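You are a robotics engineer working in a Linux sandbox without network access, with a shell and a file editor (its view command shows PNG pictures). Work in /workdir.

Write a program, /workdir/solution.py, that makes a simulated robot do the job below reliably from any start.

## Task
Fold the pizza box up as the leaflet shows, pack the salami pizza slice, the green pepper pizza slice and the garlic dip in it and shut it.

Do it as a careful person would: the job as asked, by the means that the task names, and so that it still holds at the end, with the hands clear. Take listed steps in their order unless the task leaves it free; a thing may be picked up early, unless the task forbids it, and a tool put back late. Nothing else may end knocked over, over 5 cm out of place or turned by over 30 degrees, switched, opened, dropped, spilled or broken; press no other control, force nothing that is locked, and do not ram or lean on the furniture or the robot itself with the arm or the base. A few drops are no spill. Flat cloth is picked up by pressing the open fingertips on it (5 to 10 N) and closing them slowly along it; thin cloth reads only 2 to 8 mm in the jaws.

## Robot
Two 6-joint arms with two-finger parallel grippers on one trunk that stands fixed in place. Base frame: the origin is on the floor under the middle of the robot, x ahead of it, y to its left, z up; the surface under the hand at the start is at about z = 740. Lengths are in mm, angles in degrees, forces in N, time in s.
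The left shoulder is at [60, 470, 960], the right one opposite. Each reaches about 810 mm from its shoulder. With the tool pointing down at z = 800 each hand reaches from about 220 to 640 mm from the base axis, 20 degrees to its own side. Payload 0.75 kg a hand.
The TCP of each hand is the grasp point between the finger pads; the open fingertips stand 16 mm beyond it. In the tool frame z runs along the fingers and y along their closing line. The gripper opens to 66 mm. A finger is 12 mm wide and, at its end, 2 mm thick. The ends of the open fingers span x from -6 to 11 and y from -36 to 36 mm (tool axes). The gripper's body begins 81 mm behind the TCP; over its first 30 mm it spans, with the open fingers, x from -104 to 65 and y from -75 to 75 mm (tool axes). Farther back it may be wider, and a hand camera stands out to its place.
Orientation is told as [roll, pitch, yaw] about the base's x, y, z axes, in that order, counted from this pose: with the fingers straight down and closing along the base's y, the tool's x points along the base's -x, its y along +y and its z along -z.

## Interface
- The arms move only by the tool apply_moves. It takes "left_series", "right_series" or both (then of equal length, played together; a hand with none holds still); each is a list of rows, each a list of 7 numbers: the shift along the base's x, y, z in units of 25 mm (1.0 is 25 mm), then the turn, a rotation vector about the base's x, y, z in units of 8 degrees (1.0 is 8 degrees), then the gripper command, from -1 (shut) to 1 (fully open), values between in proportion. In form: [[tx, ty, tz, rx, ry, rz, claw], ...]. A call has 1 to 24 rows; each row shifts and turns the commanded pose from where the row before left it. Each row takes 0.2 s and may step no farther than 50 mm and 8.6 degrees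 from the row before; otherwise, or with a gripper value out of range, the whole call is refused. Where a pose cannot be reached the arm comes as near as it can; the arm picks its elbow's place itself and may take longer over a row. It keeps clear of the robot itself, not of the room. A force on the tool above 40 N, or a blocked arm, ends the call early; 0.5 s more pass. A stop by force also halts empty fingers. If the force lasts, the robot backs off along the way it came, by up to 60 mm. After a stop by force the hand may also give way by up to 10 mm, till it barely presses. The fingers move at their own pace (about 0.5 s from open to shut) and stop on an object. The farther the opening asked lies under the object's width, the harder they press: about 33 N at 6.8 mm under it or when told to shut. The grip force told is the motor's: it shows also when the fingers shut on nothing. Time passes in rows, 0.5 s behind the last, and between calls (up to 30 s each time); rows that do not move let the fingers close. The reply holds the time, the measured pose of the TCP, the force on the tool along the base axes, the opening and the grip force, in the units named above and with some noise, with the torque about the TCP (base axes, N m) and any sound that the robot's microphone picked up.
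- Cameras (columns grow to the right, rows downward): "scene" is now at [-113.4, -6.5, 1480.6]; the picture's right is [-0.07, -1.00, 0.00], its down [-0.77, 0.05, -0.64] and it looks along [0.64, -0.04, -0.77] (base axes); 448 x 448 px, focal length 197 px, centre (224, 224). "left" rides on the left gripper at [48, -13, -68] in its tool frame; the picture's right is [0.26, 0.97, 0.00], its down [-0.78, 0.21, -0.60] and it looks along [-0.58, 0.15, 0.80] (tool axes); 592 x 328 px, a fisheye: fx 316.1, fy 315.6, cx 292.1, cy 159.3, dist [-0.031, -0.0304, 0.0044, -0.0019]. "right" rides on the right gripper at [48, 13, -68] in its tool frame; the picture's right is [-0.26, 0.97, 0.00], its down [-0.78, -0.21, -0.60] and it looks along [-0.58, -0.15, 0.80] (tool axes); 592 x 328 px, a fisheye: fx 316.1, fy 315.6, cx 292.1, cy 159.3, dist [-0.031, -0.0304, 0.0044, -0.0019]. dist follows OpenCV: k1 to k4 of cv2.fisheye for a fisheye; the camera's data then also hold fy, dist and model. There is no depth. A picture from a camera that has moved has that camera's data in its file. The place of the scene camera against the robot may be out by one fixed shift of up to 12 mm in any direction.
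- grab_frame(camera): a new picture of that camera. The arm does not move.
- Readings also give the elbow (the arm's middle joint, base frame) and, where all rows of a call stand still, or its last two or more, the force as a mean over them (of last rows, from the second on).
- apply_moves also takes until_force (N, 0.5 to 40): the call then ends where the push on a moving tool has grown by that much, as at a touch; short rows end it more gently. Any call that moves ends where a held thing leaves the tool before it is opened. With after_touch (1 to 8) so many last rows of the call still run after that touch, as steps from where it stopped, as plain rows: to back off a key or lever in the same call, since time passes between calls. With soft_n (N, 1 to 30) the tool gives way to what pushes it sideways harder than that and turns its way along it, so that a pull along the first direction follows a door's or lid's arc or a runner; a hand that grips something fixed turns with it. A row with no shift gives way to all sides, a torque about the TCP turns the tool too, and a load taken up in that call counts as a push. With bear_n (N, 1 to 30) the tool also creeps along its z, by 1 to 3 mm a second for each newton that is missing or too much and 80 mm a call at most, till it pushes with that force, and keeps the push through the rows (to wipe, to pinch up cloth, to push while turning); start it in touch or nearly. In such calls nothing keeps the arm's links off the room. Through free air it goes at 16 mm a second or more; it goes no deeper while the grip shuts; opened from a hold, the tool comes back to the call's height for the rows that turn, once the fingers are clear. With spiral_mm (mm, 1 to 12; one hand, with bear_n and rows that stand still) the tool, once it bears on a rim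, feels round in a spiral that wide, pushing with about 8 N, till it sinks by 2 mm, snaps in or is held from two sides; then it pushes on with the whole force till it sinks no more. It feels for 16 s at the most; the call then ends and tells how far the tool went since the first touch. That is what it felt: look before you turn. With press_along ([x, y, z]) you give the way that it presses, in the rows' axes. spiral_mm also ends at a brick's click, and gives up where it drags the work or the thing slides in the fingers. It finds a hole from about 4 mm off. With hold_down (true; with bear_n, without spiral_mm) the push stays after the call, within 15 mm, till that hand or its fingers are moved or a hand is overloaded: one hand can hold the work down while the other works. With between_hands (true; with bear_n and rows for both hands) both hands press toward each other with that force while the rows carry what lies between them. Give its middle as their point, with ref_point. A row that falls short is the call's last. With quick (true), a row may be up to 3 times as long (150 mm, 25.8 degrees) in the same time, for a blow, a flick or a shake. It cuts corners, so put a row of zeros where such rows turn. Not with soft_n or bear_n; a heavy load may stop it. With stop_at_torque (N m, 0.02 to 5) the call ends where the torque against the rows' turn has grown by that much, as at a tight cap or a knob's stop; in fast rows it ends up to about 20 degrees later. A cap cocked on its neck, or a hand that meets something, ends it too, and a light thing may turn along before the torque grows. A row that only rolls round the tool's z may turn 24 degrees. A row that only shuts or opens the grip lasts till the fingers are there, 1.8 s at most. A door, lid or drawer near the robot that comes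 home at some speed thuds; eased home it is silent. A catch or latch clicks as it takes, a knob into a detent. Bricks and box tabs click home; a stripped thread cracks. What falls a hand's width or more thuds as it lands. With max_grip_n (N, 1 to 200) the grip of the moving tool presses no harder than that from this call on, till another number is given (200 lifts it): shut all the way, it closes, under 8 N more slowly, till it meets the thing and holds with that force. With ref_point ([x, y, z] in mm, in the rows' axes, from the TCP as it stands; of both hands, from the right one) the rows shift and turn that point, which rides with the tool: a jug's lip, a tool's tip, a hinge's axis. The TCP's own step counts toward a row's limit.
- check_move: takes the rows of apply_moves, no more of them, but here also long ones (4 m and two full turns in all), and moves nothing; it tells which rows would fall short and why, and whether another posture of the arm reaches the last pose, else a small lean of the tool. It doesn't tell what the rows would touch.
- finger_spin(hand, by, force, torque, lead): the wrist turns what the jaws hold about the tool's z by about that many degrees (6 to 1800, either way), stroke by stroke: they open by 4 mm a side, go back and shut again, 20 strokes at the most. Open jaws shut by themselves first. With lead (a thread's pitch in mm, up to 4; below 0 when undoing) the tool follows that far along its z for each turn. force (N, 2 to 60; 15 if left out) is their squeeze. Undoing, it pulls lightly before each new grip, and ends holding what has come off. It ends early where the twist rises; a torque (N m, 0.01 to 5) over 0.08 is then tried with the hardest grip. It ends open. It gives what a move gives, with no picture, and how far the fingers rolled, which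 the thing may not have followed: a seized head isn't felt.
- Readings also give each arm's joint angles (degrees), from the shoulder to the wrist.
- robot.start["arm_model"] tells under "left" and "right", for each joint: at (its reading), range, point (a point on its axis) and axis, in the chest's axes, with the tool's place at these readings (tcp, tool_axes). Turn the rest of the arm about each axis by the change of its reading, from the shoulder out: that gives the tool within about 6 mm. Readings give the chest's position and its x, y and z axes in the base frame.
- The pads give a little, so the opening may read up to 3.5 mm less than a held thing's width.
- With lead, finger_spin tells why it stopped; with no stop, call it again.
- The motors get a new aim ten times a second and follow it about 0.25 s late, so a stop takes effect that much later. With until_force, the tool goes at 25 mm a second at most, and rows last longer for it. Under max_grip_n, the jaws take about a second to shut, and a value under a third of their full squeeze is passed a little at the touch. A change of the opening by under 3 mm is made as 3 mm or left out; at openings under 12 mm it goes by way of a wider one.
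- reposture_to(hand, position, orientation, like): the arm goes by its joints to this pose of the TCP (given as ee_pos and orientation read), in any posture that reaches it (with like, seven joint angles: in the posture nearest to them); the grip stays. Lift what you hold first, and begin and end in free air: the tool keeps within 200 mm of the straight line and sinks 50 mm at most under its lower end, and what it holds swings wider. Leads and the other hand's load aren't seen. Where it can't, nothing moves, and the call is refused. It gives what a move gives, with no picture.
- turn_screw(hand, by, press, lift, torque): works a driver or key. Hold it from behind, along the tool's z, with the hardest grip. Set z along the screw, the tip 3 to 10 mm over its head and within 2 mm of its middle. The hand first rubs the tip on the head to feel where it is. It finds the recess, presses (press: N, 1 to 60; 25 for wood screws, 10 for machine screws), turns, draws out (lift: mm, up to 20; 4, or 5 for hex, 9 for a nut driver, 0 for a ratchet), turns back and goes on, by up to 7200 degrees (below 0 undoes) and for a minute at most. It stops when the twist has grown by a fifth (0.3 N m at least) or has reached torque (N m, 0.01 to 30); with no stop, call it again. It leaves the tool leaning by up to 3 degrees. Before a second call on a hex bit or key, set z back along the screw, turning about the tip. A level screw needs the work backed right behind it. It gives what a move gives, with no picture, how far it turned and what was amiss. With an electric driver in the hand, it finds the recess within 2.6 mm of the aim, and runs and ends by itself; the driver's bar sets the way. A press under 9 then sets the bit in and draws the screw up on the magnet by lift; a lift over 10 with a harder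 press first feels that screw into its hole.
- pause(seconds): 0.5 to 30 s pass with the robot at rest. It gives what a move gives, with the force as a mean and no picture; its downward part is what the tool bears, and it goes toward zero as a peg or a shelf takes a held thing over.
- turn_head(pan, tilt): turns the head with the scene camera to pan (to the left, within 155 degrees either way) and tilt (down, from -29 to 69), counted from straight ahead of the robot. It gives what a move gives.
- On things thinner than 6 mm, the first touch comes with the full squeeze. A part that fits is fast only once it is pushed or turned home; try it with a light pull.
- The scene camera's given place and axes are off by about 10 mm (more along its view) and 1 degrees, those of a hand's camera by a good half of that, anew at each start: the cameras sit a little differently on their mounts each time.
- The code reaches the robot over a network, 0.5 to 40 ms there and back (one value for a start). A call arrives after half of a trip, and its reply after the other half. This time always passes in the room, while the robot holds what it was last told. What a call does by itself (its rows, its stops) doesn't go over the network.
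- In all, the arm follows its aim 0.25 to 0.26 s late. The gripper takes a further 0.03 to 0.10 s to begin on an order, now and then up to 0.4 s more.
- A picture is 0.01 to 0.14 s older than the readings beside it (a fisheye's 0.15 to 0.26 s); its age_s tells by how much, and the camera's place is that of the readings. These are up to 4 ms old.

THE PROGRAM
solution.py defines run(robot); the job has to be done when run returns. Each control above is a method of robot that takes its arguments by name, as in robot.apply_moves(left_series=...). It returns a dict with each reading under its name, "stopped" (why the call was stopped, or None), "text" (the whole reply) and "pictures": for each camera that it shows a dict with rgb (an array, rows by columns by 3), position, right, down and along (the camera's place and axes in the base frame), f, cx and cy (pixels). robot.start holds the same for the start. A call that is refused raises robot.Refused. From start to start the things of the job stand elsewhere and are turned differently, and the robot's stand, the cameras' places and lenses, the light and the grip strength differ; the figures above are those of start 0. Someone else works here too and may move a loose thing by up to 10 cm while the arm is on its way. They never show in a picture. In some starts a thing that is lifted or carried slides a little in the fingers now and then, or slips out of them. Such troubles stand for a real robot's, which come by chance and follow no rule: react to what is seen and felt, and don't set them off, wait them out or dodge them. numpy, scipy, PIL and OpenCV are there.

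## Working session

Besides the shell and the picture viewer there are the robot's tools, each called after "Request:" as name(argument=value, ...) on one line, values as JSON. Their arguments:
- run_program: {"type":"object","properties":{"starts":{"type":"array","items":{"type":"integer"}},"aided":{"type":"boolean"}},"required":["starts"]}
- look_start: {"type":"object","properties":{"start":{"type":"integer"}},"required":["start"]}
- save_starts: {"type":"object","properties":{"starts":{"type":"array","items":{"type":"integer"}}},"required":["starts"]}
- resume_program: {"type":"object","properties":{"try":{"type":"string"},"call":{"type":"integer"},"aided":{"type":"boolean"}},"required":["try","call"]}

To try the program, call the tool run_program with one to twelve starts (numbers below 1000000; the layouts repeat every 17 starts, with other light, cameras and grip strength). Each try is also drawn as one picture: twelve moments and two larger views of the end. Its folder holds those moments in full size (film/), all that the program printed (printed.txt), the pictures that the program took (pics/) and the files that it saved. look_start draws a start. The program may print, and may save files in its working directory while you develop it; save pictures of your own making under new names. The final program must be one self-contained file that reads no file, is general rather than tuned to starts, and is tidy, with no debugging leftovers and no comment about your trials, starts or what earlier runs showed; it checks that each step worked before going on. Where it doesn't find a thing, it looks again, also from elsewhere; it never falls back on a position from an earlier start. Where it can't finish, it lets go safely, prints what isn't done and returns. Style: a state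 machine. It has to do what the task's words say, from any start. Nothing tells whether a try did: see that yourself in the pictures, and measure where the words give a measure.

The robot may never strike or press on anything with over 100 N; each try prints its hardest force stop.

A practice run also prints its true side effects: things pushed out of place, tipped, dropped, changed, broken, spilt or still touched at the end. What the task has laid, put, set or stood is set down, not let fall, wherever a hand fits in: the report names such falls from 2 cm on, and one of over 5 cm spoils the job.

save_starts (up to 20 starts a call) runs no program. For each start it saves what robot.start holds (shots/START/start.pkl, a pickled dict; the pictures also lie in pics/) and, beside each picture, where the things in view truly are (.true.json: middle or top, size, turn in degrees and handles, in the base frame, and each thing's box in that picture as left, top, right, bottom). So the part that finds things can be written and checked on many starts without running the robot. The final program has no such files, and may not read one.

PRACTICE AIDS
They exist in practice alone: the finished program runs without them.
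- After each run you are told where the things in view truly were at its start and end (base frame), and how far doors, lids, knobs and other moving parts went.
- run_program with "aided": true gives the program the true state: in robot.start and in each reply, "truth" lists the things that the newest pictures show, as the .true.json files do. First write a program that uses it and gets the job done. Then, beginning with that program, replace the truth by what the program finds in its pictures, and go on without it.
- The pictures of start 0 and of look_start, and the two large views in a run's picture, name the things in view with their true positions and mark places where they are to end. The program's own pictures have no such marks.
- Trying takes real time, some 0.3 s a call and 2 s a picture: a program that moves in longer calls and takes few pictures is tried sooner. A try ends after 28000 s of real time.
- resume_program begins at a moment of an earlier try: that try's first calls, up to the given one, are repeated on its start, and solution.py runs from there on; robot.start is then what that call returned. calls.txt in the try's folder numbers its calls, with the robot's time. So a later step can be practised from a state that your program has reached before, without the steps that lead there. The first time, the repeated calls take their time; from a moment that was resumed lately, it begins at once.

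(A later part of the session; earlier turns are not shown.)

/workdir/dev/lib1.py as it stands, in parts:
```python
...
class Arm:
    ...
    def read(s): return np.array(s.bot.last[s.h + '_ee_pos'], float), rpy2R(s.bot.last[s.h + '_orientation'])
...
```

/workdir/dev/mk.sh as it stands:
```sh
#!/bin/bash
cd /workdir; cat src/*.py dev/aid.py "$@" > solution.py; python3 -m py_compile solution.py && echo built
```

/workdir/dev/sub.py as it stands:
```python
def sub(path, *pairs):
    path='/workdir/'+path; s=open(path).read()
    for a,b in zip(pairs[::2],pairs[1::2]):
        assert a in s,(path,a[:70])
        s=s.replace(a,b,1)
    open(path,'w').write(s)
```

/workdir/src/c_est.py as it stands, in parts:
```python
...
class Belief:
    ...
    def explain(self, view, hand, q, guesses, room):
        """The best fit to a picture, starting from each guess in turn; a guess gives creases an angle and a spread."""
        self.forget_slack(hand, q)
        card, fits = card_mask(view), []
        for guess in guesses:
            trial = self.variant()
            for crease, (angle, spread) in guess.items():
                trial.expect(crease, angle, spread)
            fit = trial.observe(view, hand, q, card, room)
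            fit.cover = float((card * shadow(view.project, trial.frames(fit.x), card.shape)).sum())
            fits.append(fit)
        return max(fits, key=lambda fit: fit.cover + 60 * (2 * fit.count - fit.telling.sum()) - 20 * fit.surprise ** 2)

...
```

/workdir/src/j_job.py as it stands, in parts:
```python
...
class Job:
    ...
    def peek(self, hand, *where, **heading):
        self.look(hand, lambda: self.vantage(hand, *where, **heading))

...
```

```bash
cd /workdir; cat src/f_tray.py src/g_lid.py src/h_room.py
```

```text
# ---------------------------------------------------------------- ears and the front wall

def axes_from(fingers, closing):
    """Tool axes with the fingers pointing one way and closing along another."""
    closing = unit(closing - (closing @ fingers) * fingers)
    return np.column_stack([np.cross(closing, fingers), closing, fingers])


def facing(toward, lean):
    """Tool axes that lean away from a level direction, with the camera's side up and the jaws across it."""
    R = axes_from(toward * sin(lean) - UP * cos(lean), np.cross(UP, toward))
    return R if R[:, 0] @ toward > 0 else R @ rot_z(180)


def either_way(hand, poses):
    """The poses, or the same with the hand turned round, whichever suits the arm better."""
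    return max(poses, [(p, R @ rot_z(180)) for p, R in poses], key=hand.ease)


def pin_poses(belief, hand, spot, least=20):
    """The way down for a shut hand that leans toward its own shoulder."""
    point = belief.place(vec(*spot, 3))
    back = hand.homeward(point)
    leans = [axes_from(-UP * cos(lean) - back * sin(lean), np.cross(back, UP)) for lean in range(least, 41, 5)]
    return max(([(point + 75 * UP, R), (point, R)] for R in leans), key=lambda poses: min(11, hand.ease(poses)))


def pin(belief, hand, spot, force, least=20):
    """Press the card to the table."""
    point, R = pin_poses(belief, hand, spot, least)[-1]
    hand.travel(point + 8 * UP, R, width=0).settle(3)
    hand.move(point - UP, force=-3 * UP, rows=2).move(point, force=-force * UP, rows=2).run()


def ear_poses(belief, hand, name, angles):
    side, end = (1 if '+' in name else -1), (1 if 'back' in name else -1)
    poses = []
    for angle in angles:
        R, origin = belief.panel(name, **{name: angle})
        poses.append((origin + R @ vec(side * 118, end * 123, 0), axes_from(-side * R[:, 0], R[:, 2])))
    return either_way(hand, poses)


def fold_ear(belief, hand, name, angle, hold):
    """Take an ear by its faces and turn it well past square, so that it springs back to square."""
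    start = belief.angle(name)
    there, back = np.linspace(start, angle, int(abs(angle - start) / 8) + 2), np.linspace(angle, 0.58 * angle, 8)[1:]
    poses = ear_poses(belief, hand, name, np.r_[there, back])
    point, R = poses[0]
    hand.travel(point - 32 * R[:, 2], R, width=30).settle().move(point).settle()
    hand.move(width=0, rows=4).attempt(max_grip_n=CARD_GRIP)
    hand.note('ear')
    for point, R in poses[1:len(there)]:
        hand.move(point, R, turn=8.2)
    hand.attempt()
    hand.wait(hold)
    hand.note('turned')
    for point, R in poses[len(there):]:
        hand.move(point, R, turn=8.2)
    hand.move(width=22, rows=2).move(point - 32 * R[:, 2]).attempt()


def wall_grip(belief, hand, motion):
    """The hand's poses in that grip on a standing side wall with which it best follows a motion of the box.

    `motion` gives, for the wall on either side, the rotations and origins that the box is to go through.
    The poses end where the arm can follow no farther.
    """
    options = []
    for name, s in (('side+', 1), ('side-', -1)):
        turn, origin = belief.panel(name)
        for v, lean, flip in itertools.product((0, -40, 40), (0, -20, 20), (0, 180)) if belief.angle(name) > 65 else ():
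            spot = belief.local(origin + turn @ vec(s * 115, v, 0))
            held = rot_z(-belief.x[38]) @ axes_from(turn @ vec(-s * cos(lean), sin(lean), 0), turn[:, 2]) @ rot_z(flip)
            poses = [(place + R @ spot, R @ held) for R, place in motion(s)]
            margins = [min(25, margin) for margin in hand.margins(poses) if margin > 4]
            options.append((len(margins), margins[-1:], poses[:len(margins)]))
    return max(options, key=lambda option: option[:2])[2]


def take_wall(hand, poses):
    if len(poses) < 2:
        raise Trouble('no wall of the box is within reach')
    point, R = poses[0]
    hand.travel(point - 40 * R[:, 2], R, width=40, height=90).settle().move(point).settle()
    hand.move(width=0, rows=4).attempt(max_grip_n=CARD_GRIP)


def leave_wall(hand):
    hand.move(width=40, rows=3).move(hand.goal() - 50 * hand.aim[1][:, 2]).attempt()


def carry(belief, hand, way):
    """Slide the box by a side wall along a way of poses, as far as one grip allows."""
    poses = wall_grip(belief, hand, lambda s: [(rot_z(yaw), vec(x, y, belief.x[39])) for x, y, yaw in way])
    take_wall(hand, poses)
    for point, R in poses[1:]:
        hand.move(point, R, turn=8)
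    hand.move(rows=2).attempt()
    belief.x[36:39] = way[len(poses) - 1]
    belief.loosen(6, 3)
    leave_wall(hand)


def drag(belief, hand, goal):
    """Slide the flat blank to a place under the fingertips."""
    shift = np.r_[goal[:2] - belief.x[36:38], 0]
    ways = [pin_poses(belief, hand, spot, 0) for spot in ((0, 0), (40, 0), (-40, 0), (0, -50))]
    point, R = max(ways, key=lambda way: min(10, hand.ease(way + [(way[1][0] + shift, way[1][1])])))[1]
    hand.travel(point + 8 * UP, R, width=40).settle(3).move(point, force=-10 * UP, rows=3)
    hand.move(point + shift, force=-10 * UP + 4 * unit(shift), step=15).move(force=-10 * UP).move(hand.goal() + 70 * UP)
    belief.x[36:38] = goal[:2]
    belief.loosen(8, 5)
    hand.run(True)


def tipping(belief, hand):
    """The hand's poses on a side wall with the blank flat, and with that side lifted."""
    def rolled(s):
        turns = [rot_z(belief.x[38]) @ rot_y(-s * angle) for angle in (0, 10)]
        return [(R, belief.place(vec(-s * 105, 0, 0)) + R @ vec(s * 105, 0, 0)) for R in turns]
    return wall_grip(belief, hand, rolled)


class Front:
    """The moves of one hand on the front wall, its top strip and the inner wall."""

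    LEAN = 33
    KEYS = [((-205, 2), LEAN), ((-205, 75), LEAN), ((-130, 40), LEAN), ((-110, 70), 28), ((-60, 53), 28), ((-75, 20), -8),
            ((-88, 70), 0)]

    def __init__(self, belief, hand):
        self.belief, self.hand = belief, hand
        self.inward = belief.direction(vec(0, 1, 0))
        options = [belief.direction(axes_from(vec(sin(lean), 0, -cos(lean)), vec(0, way, 0)))
                   for lean in (0, -8, 8, -16, 16, -24, 24) for way in (1, -1)]
        self.upright = max(options, key=lambda R: min(8, self.ease(R)))
        self.inner = np.sign(self.upright[:, 1] @ self.inward)

    def ease(self, upright):
        return self.hand.ease([(self.belief.place(vec(0, *spot)), rot(self.belief.direction(vec(outward, 0, 0))) @ upright)
                               for spot, outward in self.KEYS])

    def lean(self, outward):
        return rot(self.belief.direction(vec(outward, 0, 0))) @ self.upright

    def touch(self, front, top, inner, lever, off=HALF_CARD):
        turn, origin = self.belief.panel('inner', front=front, top=top, inner=inner)
        return origin + turn @ vec(0, -147.5 - lever, -off)

    def push(self, inward, down):
        return inward * self.inward - down * UP

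    def angles(self):
        return vec(*[self.belief.angle(name) for name in ('front', 'top', 'inner')])

    def bear(self, front, top, inner, lever, force, rows=1):
        """Put the outer finger under the plate at these angles; while the plate is flatter than the pad, its end rests on it."""
        slope = front + top + inner
        gap = (45.5 - lever) * math.tan(math.radians(max(0, 90 - self.LEAN - slope)))
        self.hand.move(self.touch(front, top, inner, lever, HALF_CARD + gap), rows=rows,
                       force=self.push(force * sin(slope), -force * cos(slope)))

    def holding_pose(self):
        return self.belief.place(vec(0, -110, 3)), facing(-self.inward, 35)

    def hold_down(self, helper):
        """The other hand reaches between the ears and presses the front wall to the table."""
        point, R = self.holding_pose()
        helper.travel(point + 12 * UP - 4 * self.inward, R, width=0, height=90).settle(3)
        helper.move(point - UP, force=-3 * UP, rows=2).move(point, force=self.push(-4, 24), rows=2).run()

    def scoop(self, helper):
        """While the other hand tips the blank, the outer finger slips under the end of the inner wall."""
        hand = self.hand
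        hand.travel(self.belief.place(vec(0, -208, 9)), self.lean(self.LEAN), at=fingertip(30, -self.inner), width=30).settle(3)
        poses = tipping(self.belief, helper)
        take_wall(helper, poses)
        helper.move(*poses[1], rows=3).run()
        hand.move(self.belief.place(vec(0, -204, 3))).settle().move(self.belief.place(vec(0, -186, 3)), rows=3)
        hand.move(self.belief.place(vec(0, -185, 7))).run()
        hand.note('under')
        helper.move(*poses[0], rows=3)
        leave_wall(helper)

    def bend_top(self):
        """The outer finger bends the plate up on the crease of the top strip, which has to give before the next one."""
        for top in (12, 18, 25, 33, 42, 52, 62):
            self.bear(0, top, min(12, top / 2), np.interp(top, (10, 60), (37, 26)), 7, rows=2)
        self.hand.run()
        self.hand.note('bent')
        for top in (45, 30, 18):
            self.bear(0, top, 0, 35, 0)
        self.hand.run()

    def raise_wall(self):
        for front, top in ((2, 30), (8, 42), (16, 50), (27, 52), (38, 52), (50, 52), (62, 52), (74, 52), (84, 52)):
            self.bear(front, top, 8, 33, 4, rows=2 if front < 20 else 1)
            if front in (16, 50, 84):
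                self.hand.run()
                self.hand.note('raise%d' % front)
        for front, top in ((68, 42), (52, 32), (36, 22)):
            self.bear(front, top, 0, 33, 0)
        self.hand.move(self.hand.goal() - 10 * self.inward).move(self.hand.goal() - 40 * self.hand.aim[1][:, 2]).run()

    def straddle(self, top, inner, lean, down, squeeze=3):
        """The inner fingertip bears on the inner wall while the outer finger backs the front wall."""
        tip = self.touch(90, top, inner, 33)
        _, v, z = self.belief.local(tip)
        width = (v + 93) / cos(lean) if lean > 0 else (v + 93) * cos(lean) + (z - 50) * sin(lean)
        self.hand.move(tip, self.lean(lean), at=fingertip(width, self.inner), width=max(0, width - squeeze),
                       force=self.push(2, down), rows=2)

    def roll(self):
        """The inner finger rolls the inner wall over the ears and down; the outer one backs the front wall."""
        hand, start = self.hand, self.angles()
        hand.travel(self.touch(*start, 32) - 22 * self.inward, self.lean(28), at=fingertip(48, self.inner), width=44, height=110).settle()
        for front, top, inner, lean in ((45, 28, 2, 28), (58, 36, 4, 28), (70, 44, 6, 26), (80, 52, 8, 22), (85, 62, 10, 18), (87, 74, 11, 14), (88, 86, 12, 10)):
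            push, slope = 2 + top / 14, front + top + inner
            hand.move(self.touch(front, top, inner + start[2], 30), self.lean(lean), force=self.push(push * sin(slope), -push * cos(slope)), rows=2)
        hand.attempt(max_grip_n=200)
        hand.note('up')
        for inner, lean, down in ((20, 5, 11), (32, 0, 11), (43, -5, 9), (53, -8, 7)):
            self.straddle(97, inner, lean, down, 0)
        hand.attempt()
        hand.note('down')
        for top, inner, lean, down in ((92, 68, -6, 2), (84, 82, -2, 0), (78, 94, 2, 0), (76, 104, 6, 0), (90, 90, 0, 5)):
            self.straddle(top, inner, lean, down, 9)
            hand.attempt()
            hand.note('in%d' % inner)
        hand.move(at=TIP, width=30, rows=2).move(hand.goal() + 60 * UP).attempt()


# ---------------------------------------------------------------- the lid

def front_pose(belief, u=0):
    return belief.place(vec(u, -86, 53)), facing(belief.direction(vec(0, 1, 0)), 30)


def press_front(belief, hand, force, u=0):
    """Both fingertips press on top of the rolled front wall."""
    point, R = front_pose(belief, u)
    hand.travel(point + 10 * UP, R, at=vec(-2.3, 0, 16), width=24, height=100).settle(3)
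    hand.move(point, force=-3 * UP, rows=2).move(force=-force * UP, rows=2).attempt()


class Lid:
    """The moves of one hand on the back wall and the lid. Their angle is the sum of both creases."""

    NOSE = vec(7.6, 0, 16)

    def __init__(self, belief, hand):
        self.belief, self.hand = belief, hand
        self.forward = belief.direction(vec(0, -1, 0))

    def angle(self):
        return self.belief.angle('back') + self.belief.angle('lid')

    def spot(self, angle, along):
        back = min(angle - self.belief.angle('lid'), 90)
        turn, origin = self.belief.panel('lid', back=back, lid=angle - back)
        return origin + turn @ vec(0, 140.5 + along, -HALF_CARD)

    def lifting(self):
        options = []
        for name, s in (('wing+', 1), ('wing-', -1)):
            poses = []
            for angle in (0, 10, 20, 30, 40, 50, 60, 70, 55, 40, 25):
                turn, origin = self.belief.panel(name, back=angle * 0.85, lid=angle * 0.15, **{name: 90})
                lag = 15 + angle / 4
                poses.append((origin + turn @ vec(s * 111, 232, 0), axes_from(turn @ vec(-s * cos(lag), -sin(lag), 0), turn[:, 2])))
            options.append(either_way(self.hand, poses))
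        return max(options, key=self.hand.ease)

    def lift(self):
        """Take a wing by its faces and lift the lid off the table with it."""
        poses = self.lifting()
        take_wall(self.hand, poses)
        for point, R in poses[1:]:
            self.hand.move(point, R)
        self.hand.attempt()
        leave_wall(self.hand)

    def contact(self, angle):
        """The pose of the shut fingers that bear on the lid from behind; while it is low, its end rests on their flank."""
        lean = np.interp(angle, (15, 40, 100, 180), (28, 40, 40, 22))
        depth, slope = np.interp(angle, (10, 25, 60, 100, 180), (28, 36, 36, 53, 13)), max(angle, 101 - lean)
        return self.spot(angle, 173) - depth * (UP * sin(slope) - self.forward * cos(slope)), facing(self.forward, lean)

    def ease(self):
        point, R = self.contact(15)
        return self.hand.ease([(point - 40 * self.forward, R)] + [self.contact(angle) for angle in (15, 45, 75, 105, 135, 160, 180)])

    def lean_on(self, angle, force=2.0, rows=1):
        self.hand.move(*self.contact(angle), at=self.NOSE, rows=rows, force=force * (self.forward * sin(angle) + UP * cos(angle)))

    def get_under(self):
        point, R = self.contact(self.angle())
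        self.hand.travel(point - 40 * self.forward, R, at=self.NOSE, width=0).settle(4)
        self.hand.move(point, rows=2)

    def push(self, start, end):
        for angle in np.linspace(start, end, int(abs(end - start) / 6) + 2)[1:]:
            self.lean_on(angle)
        return self.hand


# ---------------------------------------------------------------- the table

class Room:
    """A map from the scene camera: where the table is and what stands on it."""

    CELL, CORNER, SHAPE = 5.0, vec(100, -1000), (400, 220)
    STAND = 125

    def __init__(self, view):
        self.offset = np.zeros(2)
        colour = np.dstack([self.from_above(view, view.colour[..., k]) for k in range(3)])
        tint = colour / (colour.sum(2, keepdims=True) + 1)
        green = (tint[..., 1] > tint[..., 0] + 0.05) & (tint[..., 1] > tint[..., 2] + 0.02) & (colour[..., 1] > 50)
        if green.any():
            green &= np.linalg.norm(tint - np.median(tint[green], 0), axis=2) < 0.06
        green = green.astype(np.uint8)
        _, labels, stats, _ = cv2.connectedComponentsWithStats(self.opened(green, 3))
        patches = (labels > 0) & (stats[labels, cv2.CC_STAT_AREA] > 2000)
        if not patches.any():
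            raise Trouble('the table is not in view')
        hull = cv2.convexHull(cv2.findNonZero(patches.astype(np.uint8)))
        self.top = cv2.fillConvexPoly(np.zeros(self.SHAPE, np.uint8), hull, 1)
        self.taken = self.top * (1 - green)
        self.depth = self.distances(self.top) - self.distances(1 - self.top)
        self.gaps = None

    def cells(self, points):
        return (points[..., :2] - self.offset - self.CORNER) / self.CELL

    def from_above(self, view, image):
        x, y = np.meshgrid(np.arange(self.SHAPE[1]) + 0.5, np.arange(self.SHAPE[0]) + 0.5)
        xy = np.stack([x, y], -1) * self.CELL + self.CORNER
        return sample(image, view.project(np.dstack([xy, np.full(self.SHAPE, TABLE)])))

    def distances(self, mask):
        return cv2.distanceTransform(mask, cv2.DIST_L2, 5) * self.CELL

    @staticmethod
    def opened(mask, size):
        return cv2.morphologyEx(mask, cv2.MORPH_OPEN, np.ones((size, size), np.uint8))

    def outline(self, view, belief):
        return shadow(lambda points: (view.on_level(view.project(points), TABLE)[:, :2] - self.CORNER) / self.CELL,
                      belief.frames(), self.SHAPE)

    def find_box(self, view, belief):
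        """The pose at which the card, folded as far as it is, best covers the brown on the table."""
        card = (self.from_above(view, card_mask(view)) * self.top).astype(np.float32)
        if self.gaps is not None:
            card = np.where(self.gaps > 0, card, np.minimum(card, 0))
        column, row, best = self.SHAPE[1] // 2, self.SHAPE[0] // 2, None
        for turns in (range(0, 360, 5), range(-4, 5)):
            around, matches = 0 if best is None else best[1], []
            for yaw in turns:
                shape = self.outline(view, belief.variant(np.r_[self.CORNER + self.CELL * vec(column, row), around + yaw]))
                kernel = 2.0 * shape - cv2.dilate(shape, np.ones((11, 11), np.uint8))
                x, y, width, height = cv2.boundingRect((kernel != 0).astype(np.uint8))
                score = cv2.filter2D(card, -1, kernel[y:y + height, x:x + width], anchor=(column - x, row - y),
                                     borderType=cv2.BORDER_CONSTANT) / abs(kernel).sum()
                matches.append((score.max(), around + yaw, cv2.minMaxLoc(score)[3]))
            best = max(matches)
            column, row = best[2]
        if best[0] < 0.4:
            raise Trouble('the box is not in view')
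        return np.r_[self.CORNER + self.CELL * vec(column, row), wrap(best[1])]

    def mark_things(self, view, belief):
        """All on the table that is neither its top nor the box is to be kept clear of."""
        box = cv2.dilate(self.outline(view, belief), np.ones((5, 5), np.uint8))
        self.gaps = self.distances(1 - self.opened(self.taken * (1 - box), 7))

    def bare(self, points):
        """Which of these points lie on free table."""
        at = self.cells(points)
        return (sample(self.depth, at) > 15) & (sample(self.gaps, at) > 15)

    def inside(self, points):
        """How far the worst of these points lies inside the table's edge."""
        return sample(self.depth, self.cells(np.atleast_2d(points))).min()

    def clearance(self, points):
        """How far the worst of these points is from the things on the table and from the robot's stand."""
        at = self.cells(points).clip(1, np.array(self.SHAPE[::-1]) - 1)
        return min(sample(self.gaps, at).min(), points[:, 0].min() - self.STAND + 15)

    def slack(self, card, pose):
        """By how much the card, given as points in the box's frame, is clear of things and safe from falling."""
        return min(self.clearance(card @ rot_z(pose[2]).T + np.r_[pose[:2], 0]) - 15, self.inside(pose[:2]) - 35)

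    def route(self, belief, goal):
        """Poses that take the box to a goal clear of all; a large turn is made where there is room for it."""
        start, card = belief.x[36:39].copy(), belief.local(belief.edge_points())[::3]
        turn = wrap(goal[2] - start[2])
        ways = [(0, [start, np.r_[goal[:2], start[2] + turn]])]
        if abs(turn) > 1:
            middle = (card.min(0) + card.max(0)) * vec(0, 0.5, 0)
            for x, y, angle in itertools.product(range(380, 521, 20), range(-600, -99, 25),
                                                 (turn, turn - 360 * np.sign(turn)) if abs(turn) > 120 else (turn,)):
                arc = [np.r_[vec(x, y) - (rot_z(yaw) @ middle)[:2], yaw] for yaw in start[2] + np.linspace(0, angle, 13)]
                ways.append((norm(arc[0] - start) + norm(arc[-1][:2] - goal[:2]) + abs(angle),
                             [start] + arc + [np.r_[goal[:2], start[2] + angle]]))
        needed, best = min(10, self.slack(card, start), self.slack(card, goal)) - 3, (-math.inf, None)
        for _, stops in sorted(ways, key=lambda way: way[0]):
            if min(self.slack(card, stop) for stop in stops) > best[0]:
                way = [a + (b - a) * t for a, b in zip(stops, stops[1:])
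                       for t in np.linspace(0, 1, int(max(norm((b - a)[:2]) / 22, abs(b - a)[2] / 5.5)) + 2)[1:]]
                best = max(best, (min(self.slack(card, pose) for pose in way), [start] + way), key=lambda pair: pair[0])
            if best[0] >= needed:
                break
        if best[0] < needed - 20:
            raise Trouble('there is no room to move the box')
        return best[1]
```

```bash
cd /workdir; cat src/j_job.py
```

```text
# ---------------------------------------------------------------- the job

EARS = ('front ear+', 'front ear-', 'back ear-', 'back ear+')
LID_SPOT, BASE_SPOT = (0, 300), (0, 20)


def one_of(crease, *angles, spread=8):
    return [{crease: (angle, spread)} for angle in angles]


def chain(creases, *states, spread=7):
    return [{crease: (angle, spread) for crease, angle in zip(creases, state)} for state in states]


class Job:
    """A state machine: each state looks, acts, checks the outcome and returns the state to go on with."""

    def __init__(self, robot):
        self.robot, self.belief, self.room = robot, Belief(), None
        self.left, self.right = Hand(robot, self.belief, 'left'), Hand(robot, self.belief, 'right')
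        self.guesses, self.pinned, self.lost = [{}], False, True
        self.state, self.visits, self.troubles = 'survey', collections.Counter(), collections.Counter()

    def run(self):
        while self.state != 'done':
            self.visits[self.state] += 1
            if self.visits[self.state] > 7 or self.troubles[self.state] > 4:
                print('Not done: the step "%s" did not work, and what follows it is left.' % self.state)
                break
            try:
                if self.lost and self.room:
                    self.find_again()
                self.state = getattr(self, self.state)()
            except Trouble as trouble:
                print('%s: %s' % (self.state, trouble))
                self.troubles[self.state] += 1
                self.withdraw()
        self.withdraw()

    # ------------------------------------------------------------ looking

    def vantage(self, hand, u, v, z=120, heading=None):
        point = self.belief.place(vec(u, v, z))
        return hand.vantage(point, -hand.homeward(point) if heading is None else self.belief.direction(vec(*heading, 0)))

    def look(self, hand, pose):
        """Fit the box to the hand's picture from a pose, which is asked for anew if the box has moved."""
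        belief = self.belief
        for _ in range(3):
            hand.travel(*pose(), width=66).run(True)
            view, before = hand.picture(), belief.x[36:38].copy()
            for mm in (2, 20):
                belief.loosen(mm, mm / 3)
                fit = belief.explain(view, hand.name, hand.joints(), self.guesses, self.room)
                self.note(hand, view, fit)
                if fit.count >= 15 and fit.share > 0.75:
                    break
            else:
                raise Trouble('the box does not look as it should')
            belief.accept(fit)
            hand.aim = hand.pose()
            if all(belief.spread(crease) < 0.75 * spread for crease, (_, spread) in self.guesses[0].items()):
                self.guesses = [{}]
            if norm(belief.x[36:38] - before) < 20:
                return

    def peek(self, hand, *where, **heading):
        self.look(hand, lambda: self.vantage(hand, *where, **heading))

    def scene(self):
        """A picture of the table with the hands out of the way; the head turns elsewhere after each failure."""
        self.park(self.left, self.right)
        pan, tilt = ((0, 55), (-18, 60), (18, 48))[sum(self.troubles.values()) % 3]
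        self.robot.turn_head(pan=pan, tilt=tilt)
        return View(self.robot.grab_frame(camera='scene')['pictures']['scene'])

    def locate(self, view):
        pose = self.room.find_box(view, self.belief) + np.r_[self.room.offset, 0]
        for index, value, spread in zip((36, 37, 38), pose, (14, 14, 3)):
            self.belief.assume(index, value, spread)
        return pose

    def find_again(self):
        self.locate(self.scene())
        self.peek(self.right, 0, 0, 150)
        self.lost = False

    # ------------------------------------------------------------ moving the hands and the box

    def park(self, *hands):
        for hand in hands:
            point = vec(310, 560 * SIDE[hand.name], 940)
            if norm(hand.goal(TIP) - point) > 30:
                hand.move(hand.goal() - 15 * hand.aim[1][:, 2])
                hand.travel(point, DOWNWARD, width=66, height=130).run(True)
            self.pinned = self.pinned and hand is not self.left

    def withdraw(self):
        """Let go of whatever is held and take both hands away."""
        self.lost, self.pinned = True, False
        for hand in (self.right, self.left):
            for _ in range(3):
                try:
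                    hand.restart()
                    hand.move(width=min(66, hand.opening() + 12), rows=2).attempt()
                    self.park(hand)
                    break
                except Trouble as trouble:
                    print('withdrawing: %s' % trouble)

    def hold(self, spot):
        if not self.pinned:
            self.peek(self.left, 0, spot[1] + 40 * (1 if spot[1] > 100 else -2))
            pin(self.belief, self.left, spot, 22)
            self.pinned = True

    def flat(self):
        return max(self.belief.angle('side+'), self.belief.angle('side-')) < 65

    def best_pose(self, need, usual):
        """The pose near a usual one that leaves the next step most reach and room (None: as it is), and its cost."""
        belief, now = self.belief, self.belief.x[36:39]
        card, flat, usual = belief.local(belief.edge_points())[::3], self.flat(), vec(*usual)

        def distance(pose):
            return norm(pose[:2] - usual[:2]) / 20 + (0 if flat else abs(wrap(pose[2] - usual[2])) / 8)

        def cost(pose):
            slack = self.room.slack(card, pose) - 10
            return distance(pose) + max(0, 10 - (min(slack, need(belief.variant(pose))) if slack > -20 else slack - 60))

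        least, best = cost(now) - 5, None
        yaws = [now[2]] if flat else usual[2] + np.arange(-24, 25, 8)
        for pose in sorted((vec(usual[0] + dx, usual[1] + dy, yaw) for dx in range(-75, 136, 15)
                            for dy in range(-120, 121, 20) for yaw in yaws), key=distance):
            if distance(pose) > least:
                break
            if (value := cost(pose)) < least:
                least, best = value, pose
        return best, least

    def arrange(self, need, *usual):
        for _ in range(4):
            goal, _ = self.best_pose(need, usual)
            if goal is None:
                return
            self.park(self.left)
            self.peek(self.right, 0, 0)
            if self.flat():
                drag(self.belief, self.right, goal)
            else:
                carry(self.belief, self.right, self.room.route(self.belief, goal))
            self.peek(self.right, 0, 0)

    def flap_need(self, name, spot):
        def need(belief):
            flap = Flap(belief, self.right, name)
            return min(flap.ease(), self.left.ease(pin_poses(belief, self.left, spot)),
                       self.room.inside(flap.place(flap.length + 8, 0)))
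        return need

    def ears_need(self, belief):
        return min(self.left.ease(pin_poses(belief, self.left, LID_SPOT)),
                   *[self.right.ease(ear_poses(belief, self.right, name, (0, 55, 110, 165))) for name in EARS])

    def front_need(self, belief):
        front = Front(belief, self.left)
        return min(front.ease(front.upright) + 2, self.right.ease([front.holding_pose()]), self.left.ease([front_pose(belief)]),
                   *[self.room.inside(belief.place(vec(u, 0, 0))) + 20 for u in (-88, 88)])

    def lid_need(self, belief):
        lid = Lid(belief, self.right)
        slots = [(belief.place(vec(u, 0, 10)), DOWNWARD) for u in (-36, 36)]
        return min(lid.ease(), self.right.ease(lid.lifting()), self.left.ease([front_pose(belief)]), self.left.ease(slots) + 5)

    def crease(self, name, goal, over, hold, spot, *usual):
        """Crack a flat flap, sweep it up and press it over, till it stays at the goal by itself."""
        def flap():
            return Flap(self.belief, self.right, name)

        out = -40 if self.belief.angle(name) > 78 else 15
        for _ in range(9):
            if self.guesses == [{}]:
                self.arrange(self.flap_need(name, spot), *usual)
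            self.hold(spot)
            self.look(self.right, lambda: flap().hover(out))
            angle, out = self.belief.angle(name), 15
            if angle >= goal and self.belief.spread(name) < 5:
                return
            if self.belief.spread(name) >= 5:
                out = -40
            elif self.best_pose(self.flap_need(name, spot), usual)[0] is not None:
                continue
            elif angle < 14:
                self.guesses = one_of(name, 28, 4)
                flap().crack()
            elif angle < 55:
                self.guesses = one_of(name, 70, 45, 22)
                flap().sweep(140)
            else:
                self.guesses, out = one_of(name, 92, 70), -40
                flap().press_over(over, hold)
                over, hold = min(over + 6, 168), min(hold + 8, 30)
        raise Trouble('the %s does not stay up' % name)

    # ------------------------------------------------------------ the states

    def survey(self):
        self.room = None
        view = self.scene()
        self.room = room = Room(view)
        pose = self.locate(view)
        room.mark_things(view, self.belief)
        for u, v, z, heading in ((0, 0, 170, (0.7, 0.7)), (0, -40, 120, (0.8, -0.6)), (20, 60, 110, (-0.2, 1))):
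            self.peek(self.right, u, v, z, heading=heading)
        room.offset, self.lost = self.belief.x[36:38] - pose[:2], False
        return 'fold_sides'

    def fold_sides(self):
        usual = (420, -285, 0)
        for name in sorted(('side+', 'side-'), key=lambda side: (side not in self.guesses[0],
                                                                 self.best_pose(self.flap_need(side, LID_SPOT), usual)[1])):
            if self.belief.angle(name) < 80 or name in self.guesses[0]:
                self.crease(name, 80, 160, 20, LID_SPOT, *usual)
        return 'fold_ears'

    def fold_ears(self):
        for name in EARS:
            s, end = (1 if '+' in name else -1), (1 if 'back' in name else -1)
            for attempt in range(4):
                if self.belief.angle(name) > 86 and name not in self.guesses[0]:
                    break
                self.arrange(self.ears_need, 405, -295, 0)
                self.hold(LID_SPOT)
                self.peek(self.right, s * 20, end * 60, 95, heading=(s * 0.8, end * 0.6))
                self.guesses = one_of(name, 92, 60, 0)
                fold_ear(self.belief, self.right, name, 160 + 2 * attempt, 8 + 7 * attempt)
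                self.peek(self.right, s * -10, end * 50, 90, heading=(s * 0.8, end * 0.6))
            else:
                raise Trouble('the %s does not stay in' % name)
        return 'raise_front'

    def raise_front(self):
        belief, left, right = self.belief, self.left, self.right
        self.arrange(self.front_need, 375, -90, 173)
        self.peek(right, 0, -60)
        self.peek(left, 0, -240, 110, heading=(0, 1))
        front = Front(belief, left)
        self.guesses = chain(('front', 'top', 'inner'), (33, 33, 0), (0, 30, 0), (33, 0, 0), (0, 0, 0))
        front.scoop(right)
        front.hold_down(right)
        front.bend_top()
        right.move(right.goal() + 20 * UP).move(right.goal() + 60 * UP + 60 * front.inward).run(True)
        pin(belief, right, (0, 45), 24, 15)
        front.raise_wall()
        self.peek(left, 0, -220, 130, heading=(0, 1))
        return 'roll_front' if belief.angle('front') > 18 else 'raise_front'

    def roll_front(self):
        belief, left = self.belief, self.left
        if norm(self.right.goal(TIP) - belief.place(vec(0, 45, 3))) > 25:
            self.peek(self.right, 0, 0)
            pin(belief, self.right, (0, 45), 24, 15)
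            self.peek(left, 0, -220, 130, heading=(0, 1))
        self.guesses, left.clicks = chain(('front', 'top', 'inner'), (90, 80, 100), (55, 55, 40), (40, 40, 10)), 0
        Front(belief, left).roll()
        self.peek(left, 0, -170, 120, heading=(0, 1))
        return 'lock_front' if belief.angle('front') > 80 else 'roll_front'

    def lock_front(self):
        for u, force in ((0, 22), (35, 26), (-35, 26)):
            if self.left.clicks < 2 or u == 0:
                press_front(self.belief, self.left, force, u)
                self.left.move(self.left.goal() + 30 * UP, rows=2).run()
        if not self.left.clicks:
            return 'roll_front'
        for crease in ('front', 'top', 'inner', 'side+', 'side-', 'front ear+', 'front ear-'):
            self.belief.expect(crease, 90, 1.5)
        self.guesses = [{}]
        self.park(self.left)
        return 'crease_lid'

    def crease_lid(self):
        for name, goal, over, hold, usual in (('wing+', 85, 146, 6, (430, -70, 180)), ('wing-', 85, 146, 6, (420, -20, 173)),
                                              ('flap', 100, 162, 20, (420, -40, 175))):
            if self.belief.angle(name) < goal or name in self.guesses[0]:
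                self.crease(name, goal, over, hold, BASE_SPOT, *usual)
        return 'raise_lid'

    def behind_lid(self):
        self.peek(self.right, 0, 340, 170 + self.belief.angle('back'), heading=(0, -1))

    def steady_front(self):
        self.peek(self.left, 0, -150, heading=(0, 1))
        press_front(self.belief, self.left, 22)

    def raise_lid(self):
        lid = Lid(self.belief, self.right)
        if lid.angle() < 10:
            self.arrange(self.lid_need, 400, 0, 180)
        self.steady_front()
        self.behind_lid()
        lid = Lid(self.belief, self.right)
        if lid.angle() < 10:
            self.guesses = chain(('back', 'lid'), (14, 0), (0, 0), spread=4)
            lid.lift()
        elif lid.angle() < 30:
            self.guesses = chain(('back', 'lid'), (42, 0), (30, 15), (14, 0))
            lid.get_under()
            lid.push(lid.angle(), 100)
            lid.push(100, 25).move(self.right.goal() - 50 * lid.forward).attempt()
        else:
            return 'pack'
        self.behind_lid()
        return 'pack' if lid.angle() >= 30 else 'raise_lid'

    def pack(self):
        return 'shut'

    def shut(self):
        left, right = self.left, self.right
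        self.steady_front()
        self.behind_lid()
        lid = Lid(self.belief, right)
        self.guesses = chain(('back', 'lid'), (88, 90), (60, 45), (45, 20), spread=5)
        lid.get_under()
        lid.push(lid.angle(), 150).run()
        left.move(left.goal() + 10 * UP).move(left.goal() + 80 * lid.forward + 30 * UP).run(True)
        lid.push(150, 180).attempt()
        right.note('down')
        lid.lean_on(183, 8, 3)
        right.move(force=right.force).attempt()
        right.wait(20)
        right.note('held')
        right.move(right.goal() + 40 * UP, rows=8).move(right.goal() + 60 * UP).run()
        self.park(right)
        self.peek(left, 0, -170, 90, heading=(0, 1))
        return 'done' if lid.angle() > 172 else 'shut'


def run(robot):
    Job(robot).run()
```

```bash
cd /workdir; cat dev/aid.py dev/mock.py dev/e45.py dev/sub.py dev/mont.py dev/off.py
```

```text
import pickle, traceback, time
np.set_printoptions(precision=1,suppress=True,linewidth=220)
NAMES={'right side':'side+','left side':'side-','right front ear':'front ear+','left front ear':'front ear-','right back ear':'back ear+','left back ear':'back ear-','front wall':'front','wall top':'top','inner wall':'inner','back wall':'back','lid':'lid','right lid wing':'wing+','left lid wing':'wing-','lid flap':'flap'}
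def ab(k): return ''.join(w[0] for w in k.split()[:-1])+(k.split()[-1][0] if ' ' in k else k[:2])+(k[-1] if k[-1] in '+-' else '')
_print=print; OUT=[]
def print(*a,**k):
    with open('log.txt','a') as f: _print(*a,**k,file=f)
class Logged:
    def __init__(s, robot):
        s._r = robot; s.start = robot.start; s.Refused = robot.Refused; s.log = [('start', {}, robot.start)]; s.T={}; s.now={}; s.n=0; s.clock=0; s._up(robot.start)
    def _up(s,r):
        t=r.get('truth'); t=(t['things'] if isinstance(t,dict) else t) or []; s.clock=r.get('clock',s.clock)
        s.now={NAMES.get(x['name'].replace('pizza box ',''),x['name']):x for x in t}; s.T.update(s.now)
    def __getattr__(s, name):
        if name.startswith('__'): raise AttributeError(name)
        f = getattr(s._r, name)
        def g(**kw):
            try: r = f(**kw)
            except s.Refused as e: print('REFUSED',str(e)[:200]); raise
            s.n+=1
            for line in r['text'].splitlines():
                if line.startswith('heard'): print('#%d'%s.n,line)
            if r.get('stopped'): print('#%d STOP'%s.n,r['stopped'][:90])
            if 'out of reach' in r['text']: print('#%d SHORT'%s.n,r['text'][:200].replace('\n',' '))
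            s.log.append((name, kw, r)); s._up(r); return r
        return g
    def ang(s,n): return s.T[n]['now'] if n in s.T else -99
    def state(s,only=None):
        b=s.now.get('pizza box')
        return ('%.0f,%.0f,%.0f y%.0f t%.0f '%(*b['centre'],b['yaw'],b.get('tilt',0)) if b else '')+' '.join('%s=%.0f'%(ab(k),s.now[k]['now']) for k in only or CREASES if k in s.now and abs(s.now[k]['now'])>1.5)
    def save(s):
        with open('log.pkl', 'wb') as f: pickle.dump(s.log, f)
def _fnote(f,tag):
    A=f.hand; B=f.belief; w=A.opening(); r=A.robot
    loc=lambda s:B.local(A.point(fingertip(w,s)))-f.middle
    i,o=loc(-f.outer),loc(f.outer); F=np.array(A.reading('wrist_force'))
    print('  #%d %s %s i%.0f,%.0f o%.0f,%.0f F%.0f,%.0f w%.0f/%.0f a%.0f'%(r.n,f.name,tag,i@f.out,i[2],o@f.out,o[2],F[2],F@B.direction(f.out),w,A.reading('finger_force'),r.ang(f.name)))
Flap.note=_fnote
def _hnote(H,tag):
    B=H.belief; F=np.array(H.reading('wrist_force'))@rot_z(B.x[38])
    print('  #%d'%H.robot.n,tag,'p%.0f,%.0f,%.0f'%tuple(B.local(H.point())),'F%.0f,%.0f,%.0f'%tuple(F),'w%.0f/%.0f'%(H.opening(),H.reading('finger_force')),H.robot.state())
Hand.note=_hnote
def _jnote(J,H,view,fit):
    r=J.robot; B=J.belief; b=r.now.get('pizza box'); r.log.append(('note',('belief',H.name,H.joints(),B.x.copy(),B.cov.copy(),dict(B.mounts),J.guesses),{}))
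    d=fit.x[36:39]-vec(*b['centre'][:2],b['yaw']) if b else np.zeros(3); d[2]=wrap(d[2])
    show=[k for k,c in enumerate(CREASES) if c in J.guesses[0] or (c in r.now and abs(fit.x[40+k]-r.ang(c))>8)]
    print(' #%d look %s n%d %.2f s%.1f at %.0f,%.0f,%.0f off %.0f,%.0f,%.1f z%.1f'%(r.n,H.name[0],fit.count,fit.share,fit.surprise,*fit.x[36:39],*d,fit.x[39]-740),
          ' '.join('%s=%.0f~%.0f(%.0f)'%(ab(CREASES[k]),fit.x[40+k],fit.cov[40+k,40+k]**.5,r.ang(CREASES[k])) for k in show))
Job.note=_jnote
import sys,types
_m=sys.modules['sol']=types.ModuleType('sol')
for _c in list(globals().values()):
    if isinstance(_c,type) and _c.__module__==Job.__module__ and _c is not Job: _c.__module__='sol'; setattr(_m,_c.__name__,_c)
Job.__module__='sol'; _m.Job=Job
def ckpt(J,name):
    r=J.robot; hs=(J.left,J.right); keep=[(h.robot,h.reply) for h in hs]; J.robot=None
    for h in hs: h.robot=None; h.reply={k:v for k,v in h.reply.items() if k!='pictures'}
    pickle.dump((J,r.T,r.n),open('ck_%d.pkl'%r.n,'wb')); J.robot=r
    for h in hs: h.robot=r
    print('== %s CK %d t=%.0f'%(name,r.n,r.clock),r.state())
def load(r,path):
    J,T,r.n=pickle.load(open('/workdir/runs/'+path,'rb')); T.update(r.T); r.T=T; J.robot=r
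    for h in (J.left,J.right): h.robot=r
    return J
UNTIL=None
class Enough(Exception): pass
def _wrap(name,is_state):
    f=getattr(Job,name)
    def g(J,*a,**k):
        if is_state and name==UNTIL: ckpt(J,name); raise Enough()
        ckpt(J,name+(' '+a[0] if a and isinstance(a[0],str) else '')); return f(J,*a,**k)
    setattr(Job,name,g)
for _n in ('survey','fold_sides','fold_ears','raise_front','roll_front','lock_front','crease_lid','raise_lid','pack','shut'): _wrap(_n,True)
_wrap('crease',False)
def main(r): Job(r).run()
def run(robot):
    r = Logged(robot); t=time.time()
    try: main(r)
    except Enough: pass
    except Exception: print(''.join(traceback.format_exc().splitlines(True)[-9:])); _print('CRASH')
    finally: print('END t=%.0f real=%.0f'%(r.clock,time.time()-t),r.state()); r.save()
import sys,os,glob,json,pickle,runpy
os.makedirs('/tmp/mock',exist_ok=True); os.chdir('/tmp/mock'); open('log.txt','w').close()
exec(compile(open('/workdir/solution.py').read(),'solution.py','exec'))
s=int(sys.argv[1]); st=pickle.load(open('/workdir/shots/%d/start.pkl'%s,'rb')); TT={}
for f in glob.glob('/workdir/shots/%d/pics/*.true.json'%s):
    for t in json.load(open(f))['things']: TT[t['name']]=t
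W=Belief(); b=TT['pizza box']; W.x[36:39]=(*b['centre'][:2],b['yaw']); sal=TT['salami pizza slice']['centre']; bx,by=sal[0]-92,sal[1]
FOOD={n:vec(*TT[n]['centre'][:2],TT[n]['yaw'],752) for n in ('salami pizza slice','green pepper pizza slice','garlic dip')}
def poly(im,v,pts,c):
    pts=np.array(pts,float); P=np.vstack([np.linspace(a,b,30) for a,b in zip(pts,np.roll(pts,-1,0))]); cv2.fillPoly(im,[np.round((v.project(P)-.5).clip(-2000,2000)*8).astype(np.int32)],c,shift=3)
def rect(x0,x1,y0,y1,z): return [(x0,y0,z),(x1,y0,z),(x1,y1,z),(x0,y1,z)]
class Mock:
    class Refused(Exception): pass
    def __init__(m):
        m.clock=0; m.click=False; m.pose={h:(np.array(st[h+'_ee_pos'],float),from_rpy(st[h+'_orientation'])) for h in SIDE}; m.open={h:66. for h in SIDE}; m.held=None; m.rest={}
        m.q={h:np.array(st[h+'_joint angles'],float)[[0,1,3,4,5,6]] for h in SIDE}; m.v={h:View(st['pictures'][h]) for h in SIDE}
        m.dark={h:cv2.morphologyEx((m.v[h].light<62).astype(np.uint8),cv2.MORPH_CLOSE,np.ones((15,15)))>0 for h in SIDE}
        m.mount={h:mount_from_fingers(h,View(st['pictures'][h]),66) for h in SIDE}; m.start=dict(m.reply(),pictures=st['pictures'])
    def actual(m,h):
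        q=inverse(h,*m.pose[h],m.q[h]); m.q[h]=m.q[h] if q is None else q
        H=Hand.__new__(Hand); H.name=h; m.rest[h]=np.clip(m.rest.get(h,m.q[h]),m.q[h]-PLAY,m.q[h]+PLAY); return m.rest[h]-H.give(m.q[h],TIP,NO_FORCE)
    def reply(m):
        r={'clock':m.clock,'stopped':None,'text':'heard: click, click' if m.click else ''}; m.click=False
        for h in SIDE:
            q=m.actual(h); p,R=forward(h,q); M=R@DOWNWARD.T
            r.update({h+'_ee_pos':p,h+'_orientation':np.degrees([math.atan2(M[2,1],M[2,2]),-math.asin(M[2,0]),math.atan2(M[1,0],M[0,0])]),h+'_opening':m.open[h],h+'_finger_force':0,h+'_wrist_force':[0,0,0],h+'_joint angles':np.insert(q,2,0)})
        r['truth']=[dict(name='pizza box',centre=[*W.x[36:38],741],yaw=W.x[38])]+[dict(name=c,now=W.angle(c)) for c in CREASES]+[dict(name=n,centre=[f[0],f[1],f[3]+9],yaw=f[2]) for n,f in FOOD.items()]; return r
    def apply_moves(m,left_series=None,right_series=None,**k):
        for h,rows in (('left',left_series),('right',right_series)):
            for row in rows or []:
                row=np.array(row); assert norm(row[:3])<=2.001 and norm(row[3:6])<=1.076
                p,R=m.pose[h]; m.pose[h]=(p+row[:3]*25,rot(row[3:6]*8)@R); m.open[h]=(row[6]+1)*33; m.clock+=.2; q=m.actual(h)
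                if m.pose[h][0][0]<245: raise m.Refused('x<250')
                if h=='left':
                    p,R=forward(h,q); yaw=math.degrees(math.atan2(R[1,1],R[0,1]))
                    for n,f in FOOD.items():
                        w=50 if 'dip' in n else 37
                        if m.held is None and m.open[h]<w and norm(p[:2]-f[:2])<28 and p[2]<f[3]+26: m.held=(n,rot_z(-yaw)@(f[[0,1,3]]-p),f[2]-yaw,w)
                    if m.held:
                        n,d,a,w=m.held; FOOD[n][[0,1,3]]=p+rot_z(yaw)@d; FOOD[n][2]=yaw+a
                        if m.open[h]>w: m.held=None; FOOD[n][3]=743
                        else: m.open[h]=w
        m.clock+=.8; return m.reply()
    def pause(m,seconds): m.clock+=seconds; return m.reply()
    def turn_head(m,**k): return m.reply()
    def grab_frame(m,camera):
        pic=dict(st['pictures'][camera]); v=View(pic)
        if camera!='scene':
            p,R=forward(camera,m.actual(camera)); v.place,v.axes=p+R@m.mount[camera][0],m.mount[camera][1]@R.T
        im=np.zeros_like(pic['rgb']); im[:]=(150,110,80); P=v.on_level(np.dstack(np.meshgrid(np.arange(v.width)+.5,np.arange(v.height)+.5)),740)
        im[(P[...,0]>bx-195)&(P[...,0]<bx+600)&(P[...,1]>by-945)&(P[...,1]<by+255)]=(110,165,125)
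        poly(im,v,rect(bx+255,bx+600,by-520,by-125,740),(230,230,230)); poly(im,v,rect(bx-140,bx+140,by-85,by+85,752),(160,108,68))
        im[shadow(v.project,W.frames(),im.shape[:2])>0]=(175,145,105)
        for n,f in FOOD.items():
            at=lambda pts,z:[f[[0,1,3]]+rot_z(f[2])@vec(x,y,z) for x,y in pts]; ring=lambda x,y,r:[(x+r*cos(a),y+r*sin(a)) for a in range(0,360,30)]
            if 'dip' in n: poly(im,v,at(ring(0,0,25.5),24),(50,160,80)); poly(im,v,at(ring(0,0,8),24),(230,230,230))
            else:
                poly(im,v,at([(-57,0),(45,-25),(45,25)],10),(235,195,100)); poly(im,v,at([(45,-25),(55,-28),(55,28),(45,25)],15),(215,145,65))
                for x,y in ((-10,0),(25,10),(25,-10)): poly(im,v,at(ring(x,y,7),10),(190,50,40) if 'sal' in n else (70,140,40))
        if camera!='scene': im[m.dark[camera]]=pic['rgb'][m.dark[camera]]
        pic['rgb']=im; r=m.reply(); r['pictures']={camera:pic}; return r
M=Mock()
def after(obj,name,fn):
    f=getattr(obj,name) if obj else globals()[name]
    def g(*a,**k): r=f(*a,**k); fn(*a); return r
    setattr(obj,name,g) if obj else globals().__setitem__(name,g)
def put(**k):
    for c,a in k.items(): W.expect(c,a,1)
after(Flap,'crack',lambda f:put(**{f.name:28})); after(Flap,'sweep',lambda f,*a:put(**{f.name:70})); after(Flap,'press_over',lambda f,e,h:put(**{f.name:85 if 'side' in f.name else e-57}))
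after(None,'fold_ear',lambda B,h,n,*a:put(**{n:92}))
def moved(B,*a): W.x[36:39]=B.x[36:39]+vec(4,-3,1)
after(None,'carry',moved); after(None,'drag',moved)
after(Front,'raise_wall',lambda f:put(front=33,top=33)); after(Front,'roll',lambda f:put(front=90,top=80,inner=100))
def clicked(*a):
    if W.angle('top')==80: put(top=88,inner=92,**{'side+':90,'side-':90}); M.click=True
after(None,'press_front',clicked); after(Lid,'lift',lambda l:put(back=14))
after(Lid,'push',lambda l,a,b:put(back=42) if b==25 else put(back=88,lid=90) if b>170 else 0)
run(M); _print(''.join(l for l in open('log.txt') if not l.startswith('  #'))[-int(sys.argv[2]) if len(sys.argv)>2 else -1500:])
def main(r):
    J=Job(r); J.state=J.survey(); L=J.left; J.park(J.right); J.peek(L,0,300)
    L.travel(*L.vantage(vec(330,280,960),vec(1,0,0))).run(True); v=L.picture(); r.log.append(('note',('food','all',v.place,v.axes),{}))
    for n in ('salami pizza slice','green pepper pizza slice','garlic dip'):
        p=vec(*r.T[n]['centre'])
        for z,h in ((110,vec(1,0,0)),(45,vec(0,-1,0))):
            try: L.travel(*L.vantage(vec(max(p[0],275),p[1],p[2]+z),h)).run(True); v=L.picture(); r.log.append(('note',('food',n,v.place,v.axes),{}))
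            except Trouble as e: print(e)
    J.run()
def sub(path, *pairs):
    path='/workdir/'+path; s=open(path).read()
    for a,b in zip(pairs[::2],pairs[1::2]):
        assert a in s,(path,a[:70])
        s=s.replace(a,b,1)
    open(path,'w').write(s)
import sys,glob
from PIL import Image, ImageDraw
def mont(fs,out='/tmp/a.png',cols=3,scale=1.0,rot=True):
    ims=[]
    for f in fs:
        im=Image.open(f).convert('RGB')
        if rot and im.size[0]==592: im=im.rotate(180)
        elif im.size==(448,448): im=im.crop((0,40,448,288)).resize((592,328),Image.LANCZOS)
        im=im.resize((int(im.size[0]*scale),int(im.size[1]*scale)),Image.LANCZOS)
        ImageDraw.Draw(im).text((30,3),f.split('/')[-1],fill=(255,0,0))
        ims.append(im)
    w,h=ims[0].size
    W=Image.new('RGB',(w*min(cols,len(ims)),h*((len(ims)+cols-1)//cols)))
    for j,im in enumerate(ims): W.paste(im,((j%cols)*w,(j//cols)*h))
    W.save(out)
if __name__=='__main__':
    mont(sys.argv[3:],cols=int(sys.argv[1]),scale=float(sys.argv[2]))
import sys,pickle,glob,time,json
exec(''.join(open(f).read() for f in sorted(glob.glob('/workdir/src/*.py'))))
np.set_printoptions(precision=1,suppress=True,linewidth=220)
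def shot(s):
    st=pickle.load(open('/workdir/shots/%d/start.pkl'%s,'rb')); T={}
    for f in glob.glob('/workdir/shots/%d/pics/*.true.json'%s):
        for t in json.load(open(f))['things']: T[t['name']]=t
    return st,T
```

```bash
cd /workdir; python3 - <<'E'
exec(open('dev/sub.py').read())
sub('src/j_job.py',
"self.peek(self.right, s * 20, end * 60, 95, heading=(s * 0.8, end * 0.6))","self.peek(self.right, s * -10, end * 70, 75, heading=(s * 0.8, end * 0.6))",
"self.peek(self.right, s * -10, end * 50, 90, heading=(s * 0.8, end * 0.6))","self.peek(self.right, s * -10, end * 70, 75, heading=(s * 0.8, end * 0.6))")
sub('src/c_est.py',
"""        return max(fits, key=lambda fit: fit.cover + 60 * (2 * fit.count - fit.telling.sum()) - 20 * fit.surprise ** 2)""",
"""        fits[0].cover += 150
        return max(fits, key=lambda fit: fit.cover + 60 * (2 * fit.count - fit.telling.sum()) - 20 * fit.surprise ** 2)""")
E
dev/mk.sh; (time python3 dev/mock.py 0 100000 | grep -v look | cut -c1-150) 2>&1 | tail -30
```

```text
built
== survey CK 0 t=0 539,-265,741 y5 t0 
== fold_sides CK 13 t=19 539,-265,741 y5 t0 
== crease side- CK 13 t=19 539,-265,741 y5 t0 
== crease side+ CK 58 t=105 514,-348,741 y6 t0 si-=85
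== fold_ears CK 108 t=203 424,-288,741 y-7 t0 si+=85 si-=85
fold_ears: the front ear- does not stay in
== fold_ears CK 177 t=419 424,-288,741 y-7 t0 si+=85 fe+=92 si-=85 fe-=92
fold_ears: the front ear- does not stay in
== fold_ears CK 239 t=611 424,-288,741 y-7 t0 si+=85 fe+=92 si-=85 fe-=92
fold_ears: the front ear- does not stay in
== fold_ears CK 301 t=804 424,-288,741 y-7 t0 si+=85 fe+=92 si-=85 fe-=92
fold_ears: the front ear- does not stay in
== fold_ears CK 363 t=996 424,-288,741 y-7 t0 si+=85 fe+=92 si-=85 fe-=92
fold_ears: the front ear- does not stay in
Not done: the step "fold_ears" did not work, and what follows it is left.
END t=1187 real=54 424,-288,741 y-7 t0 si+=85 fe+=92 si-=85 fe-=92


real	0m55.104s
user	1m35.071s
sys	0m0.387s
```

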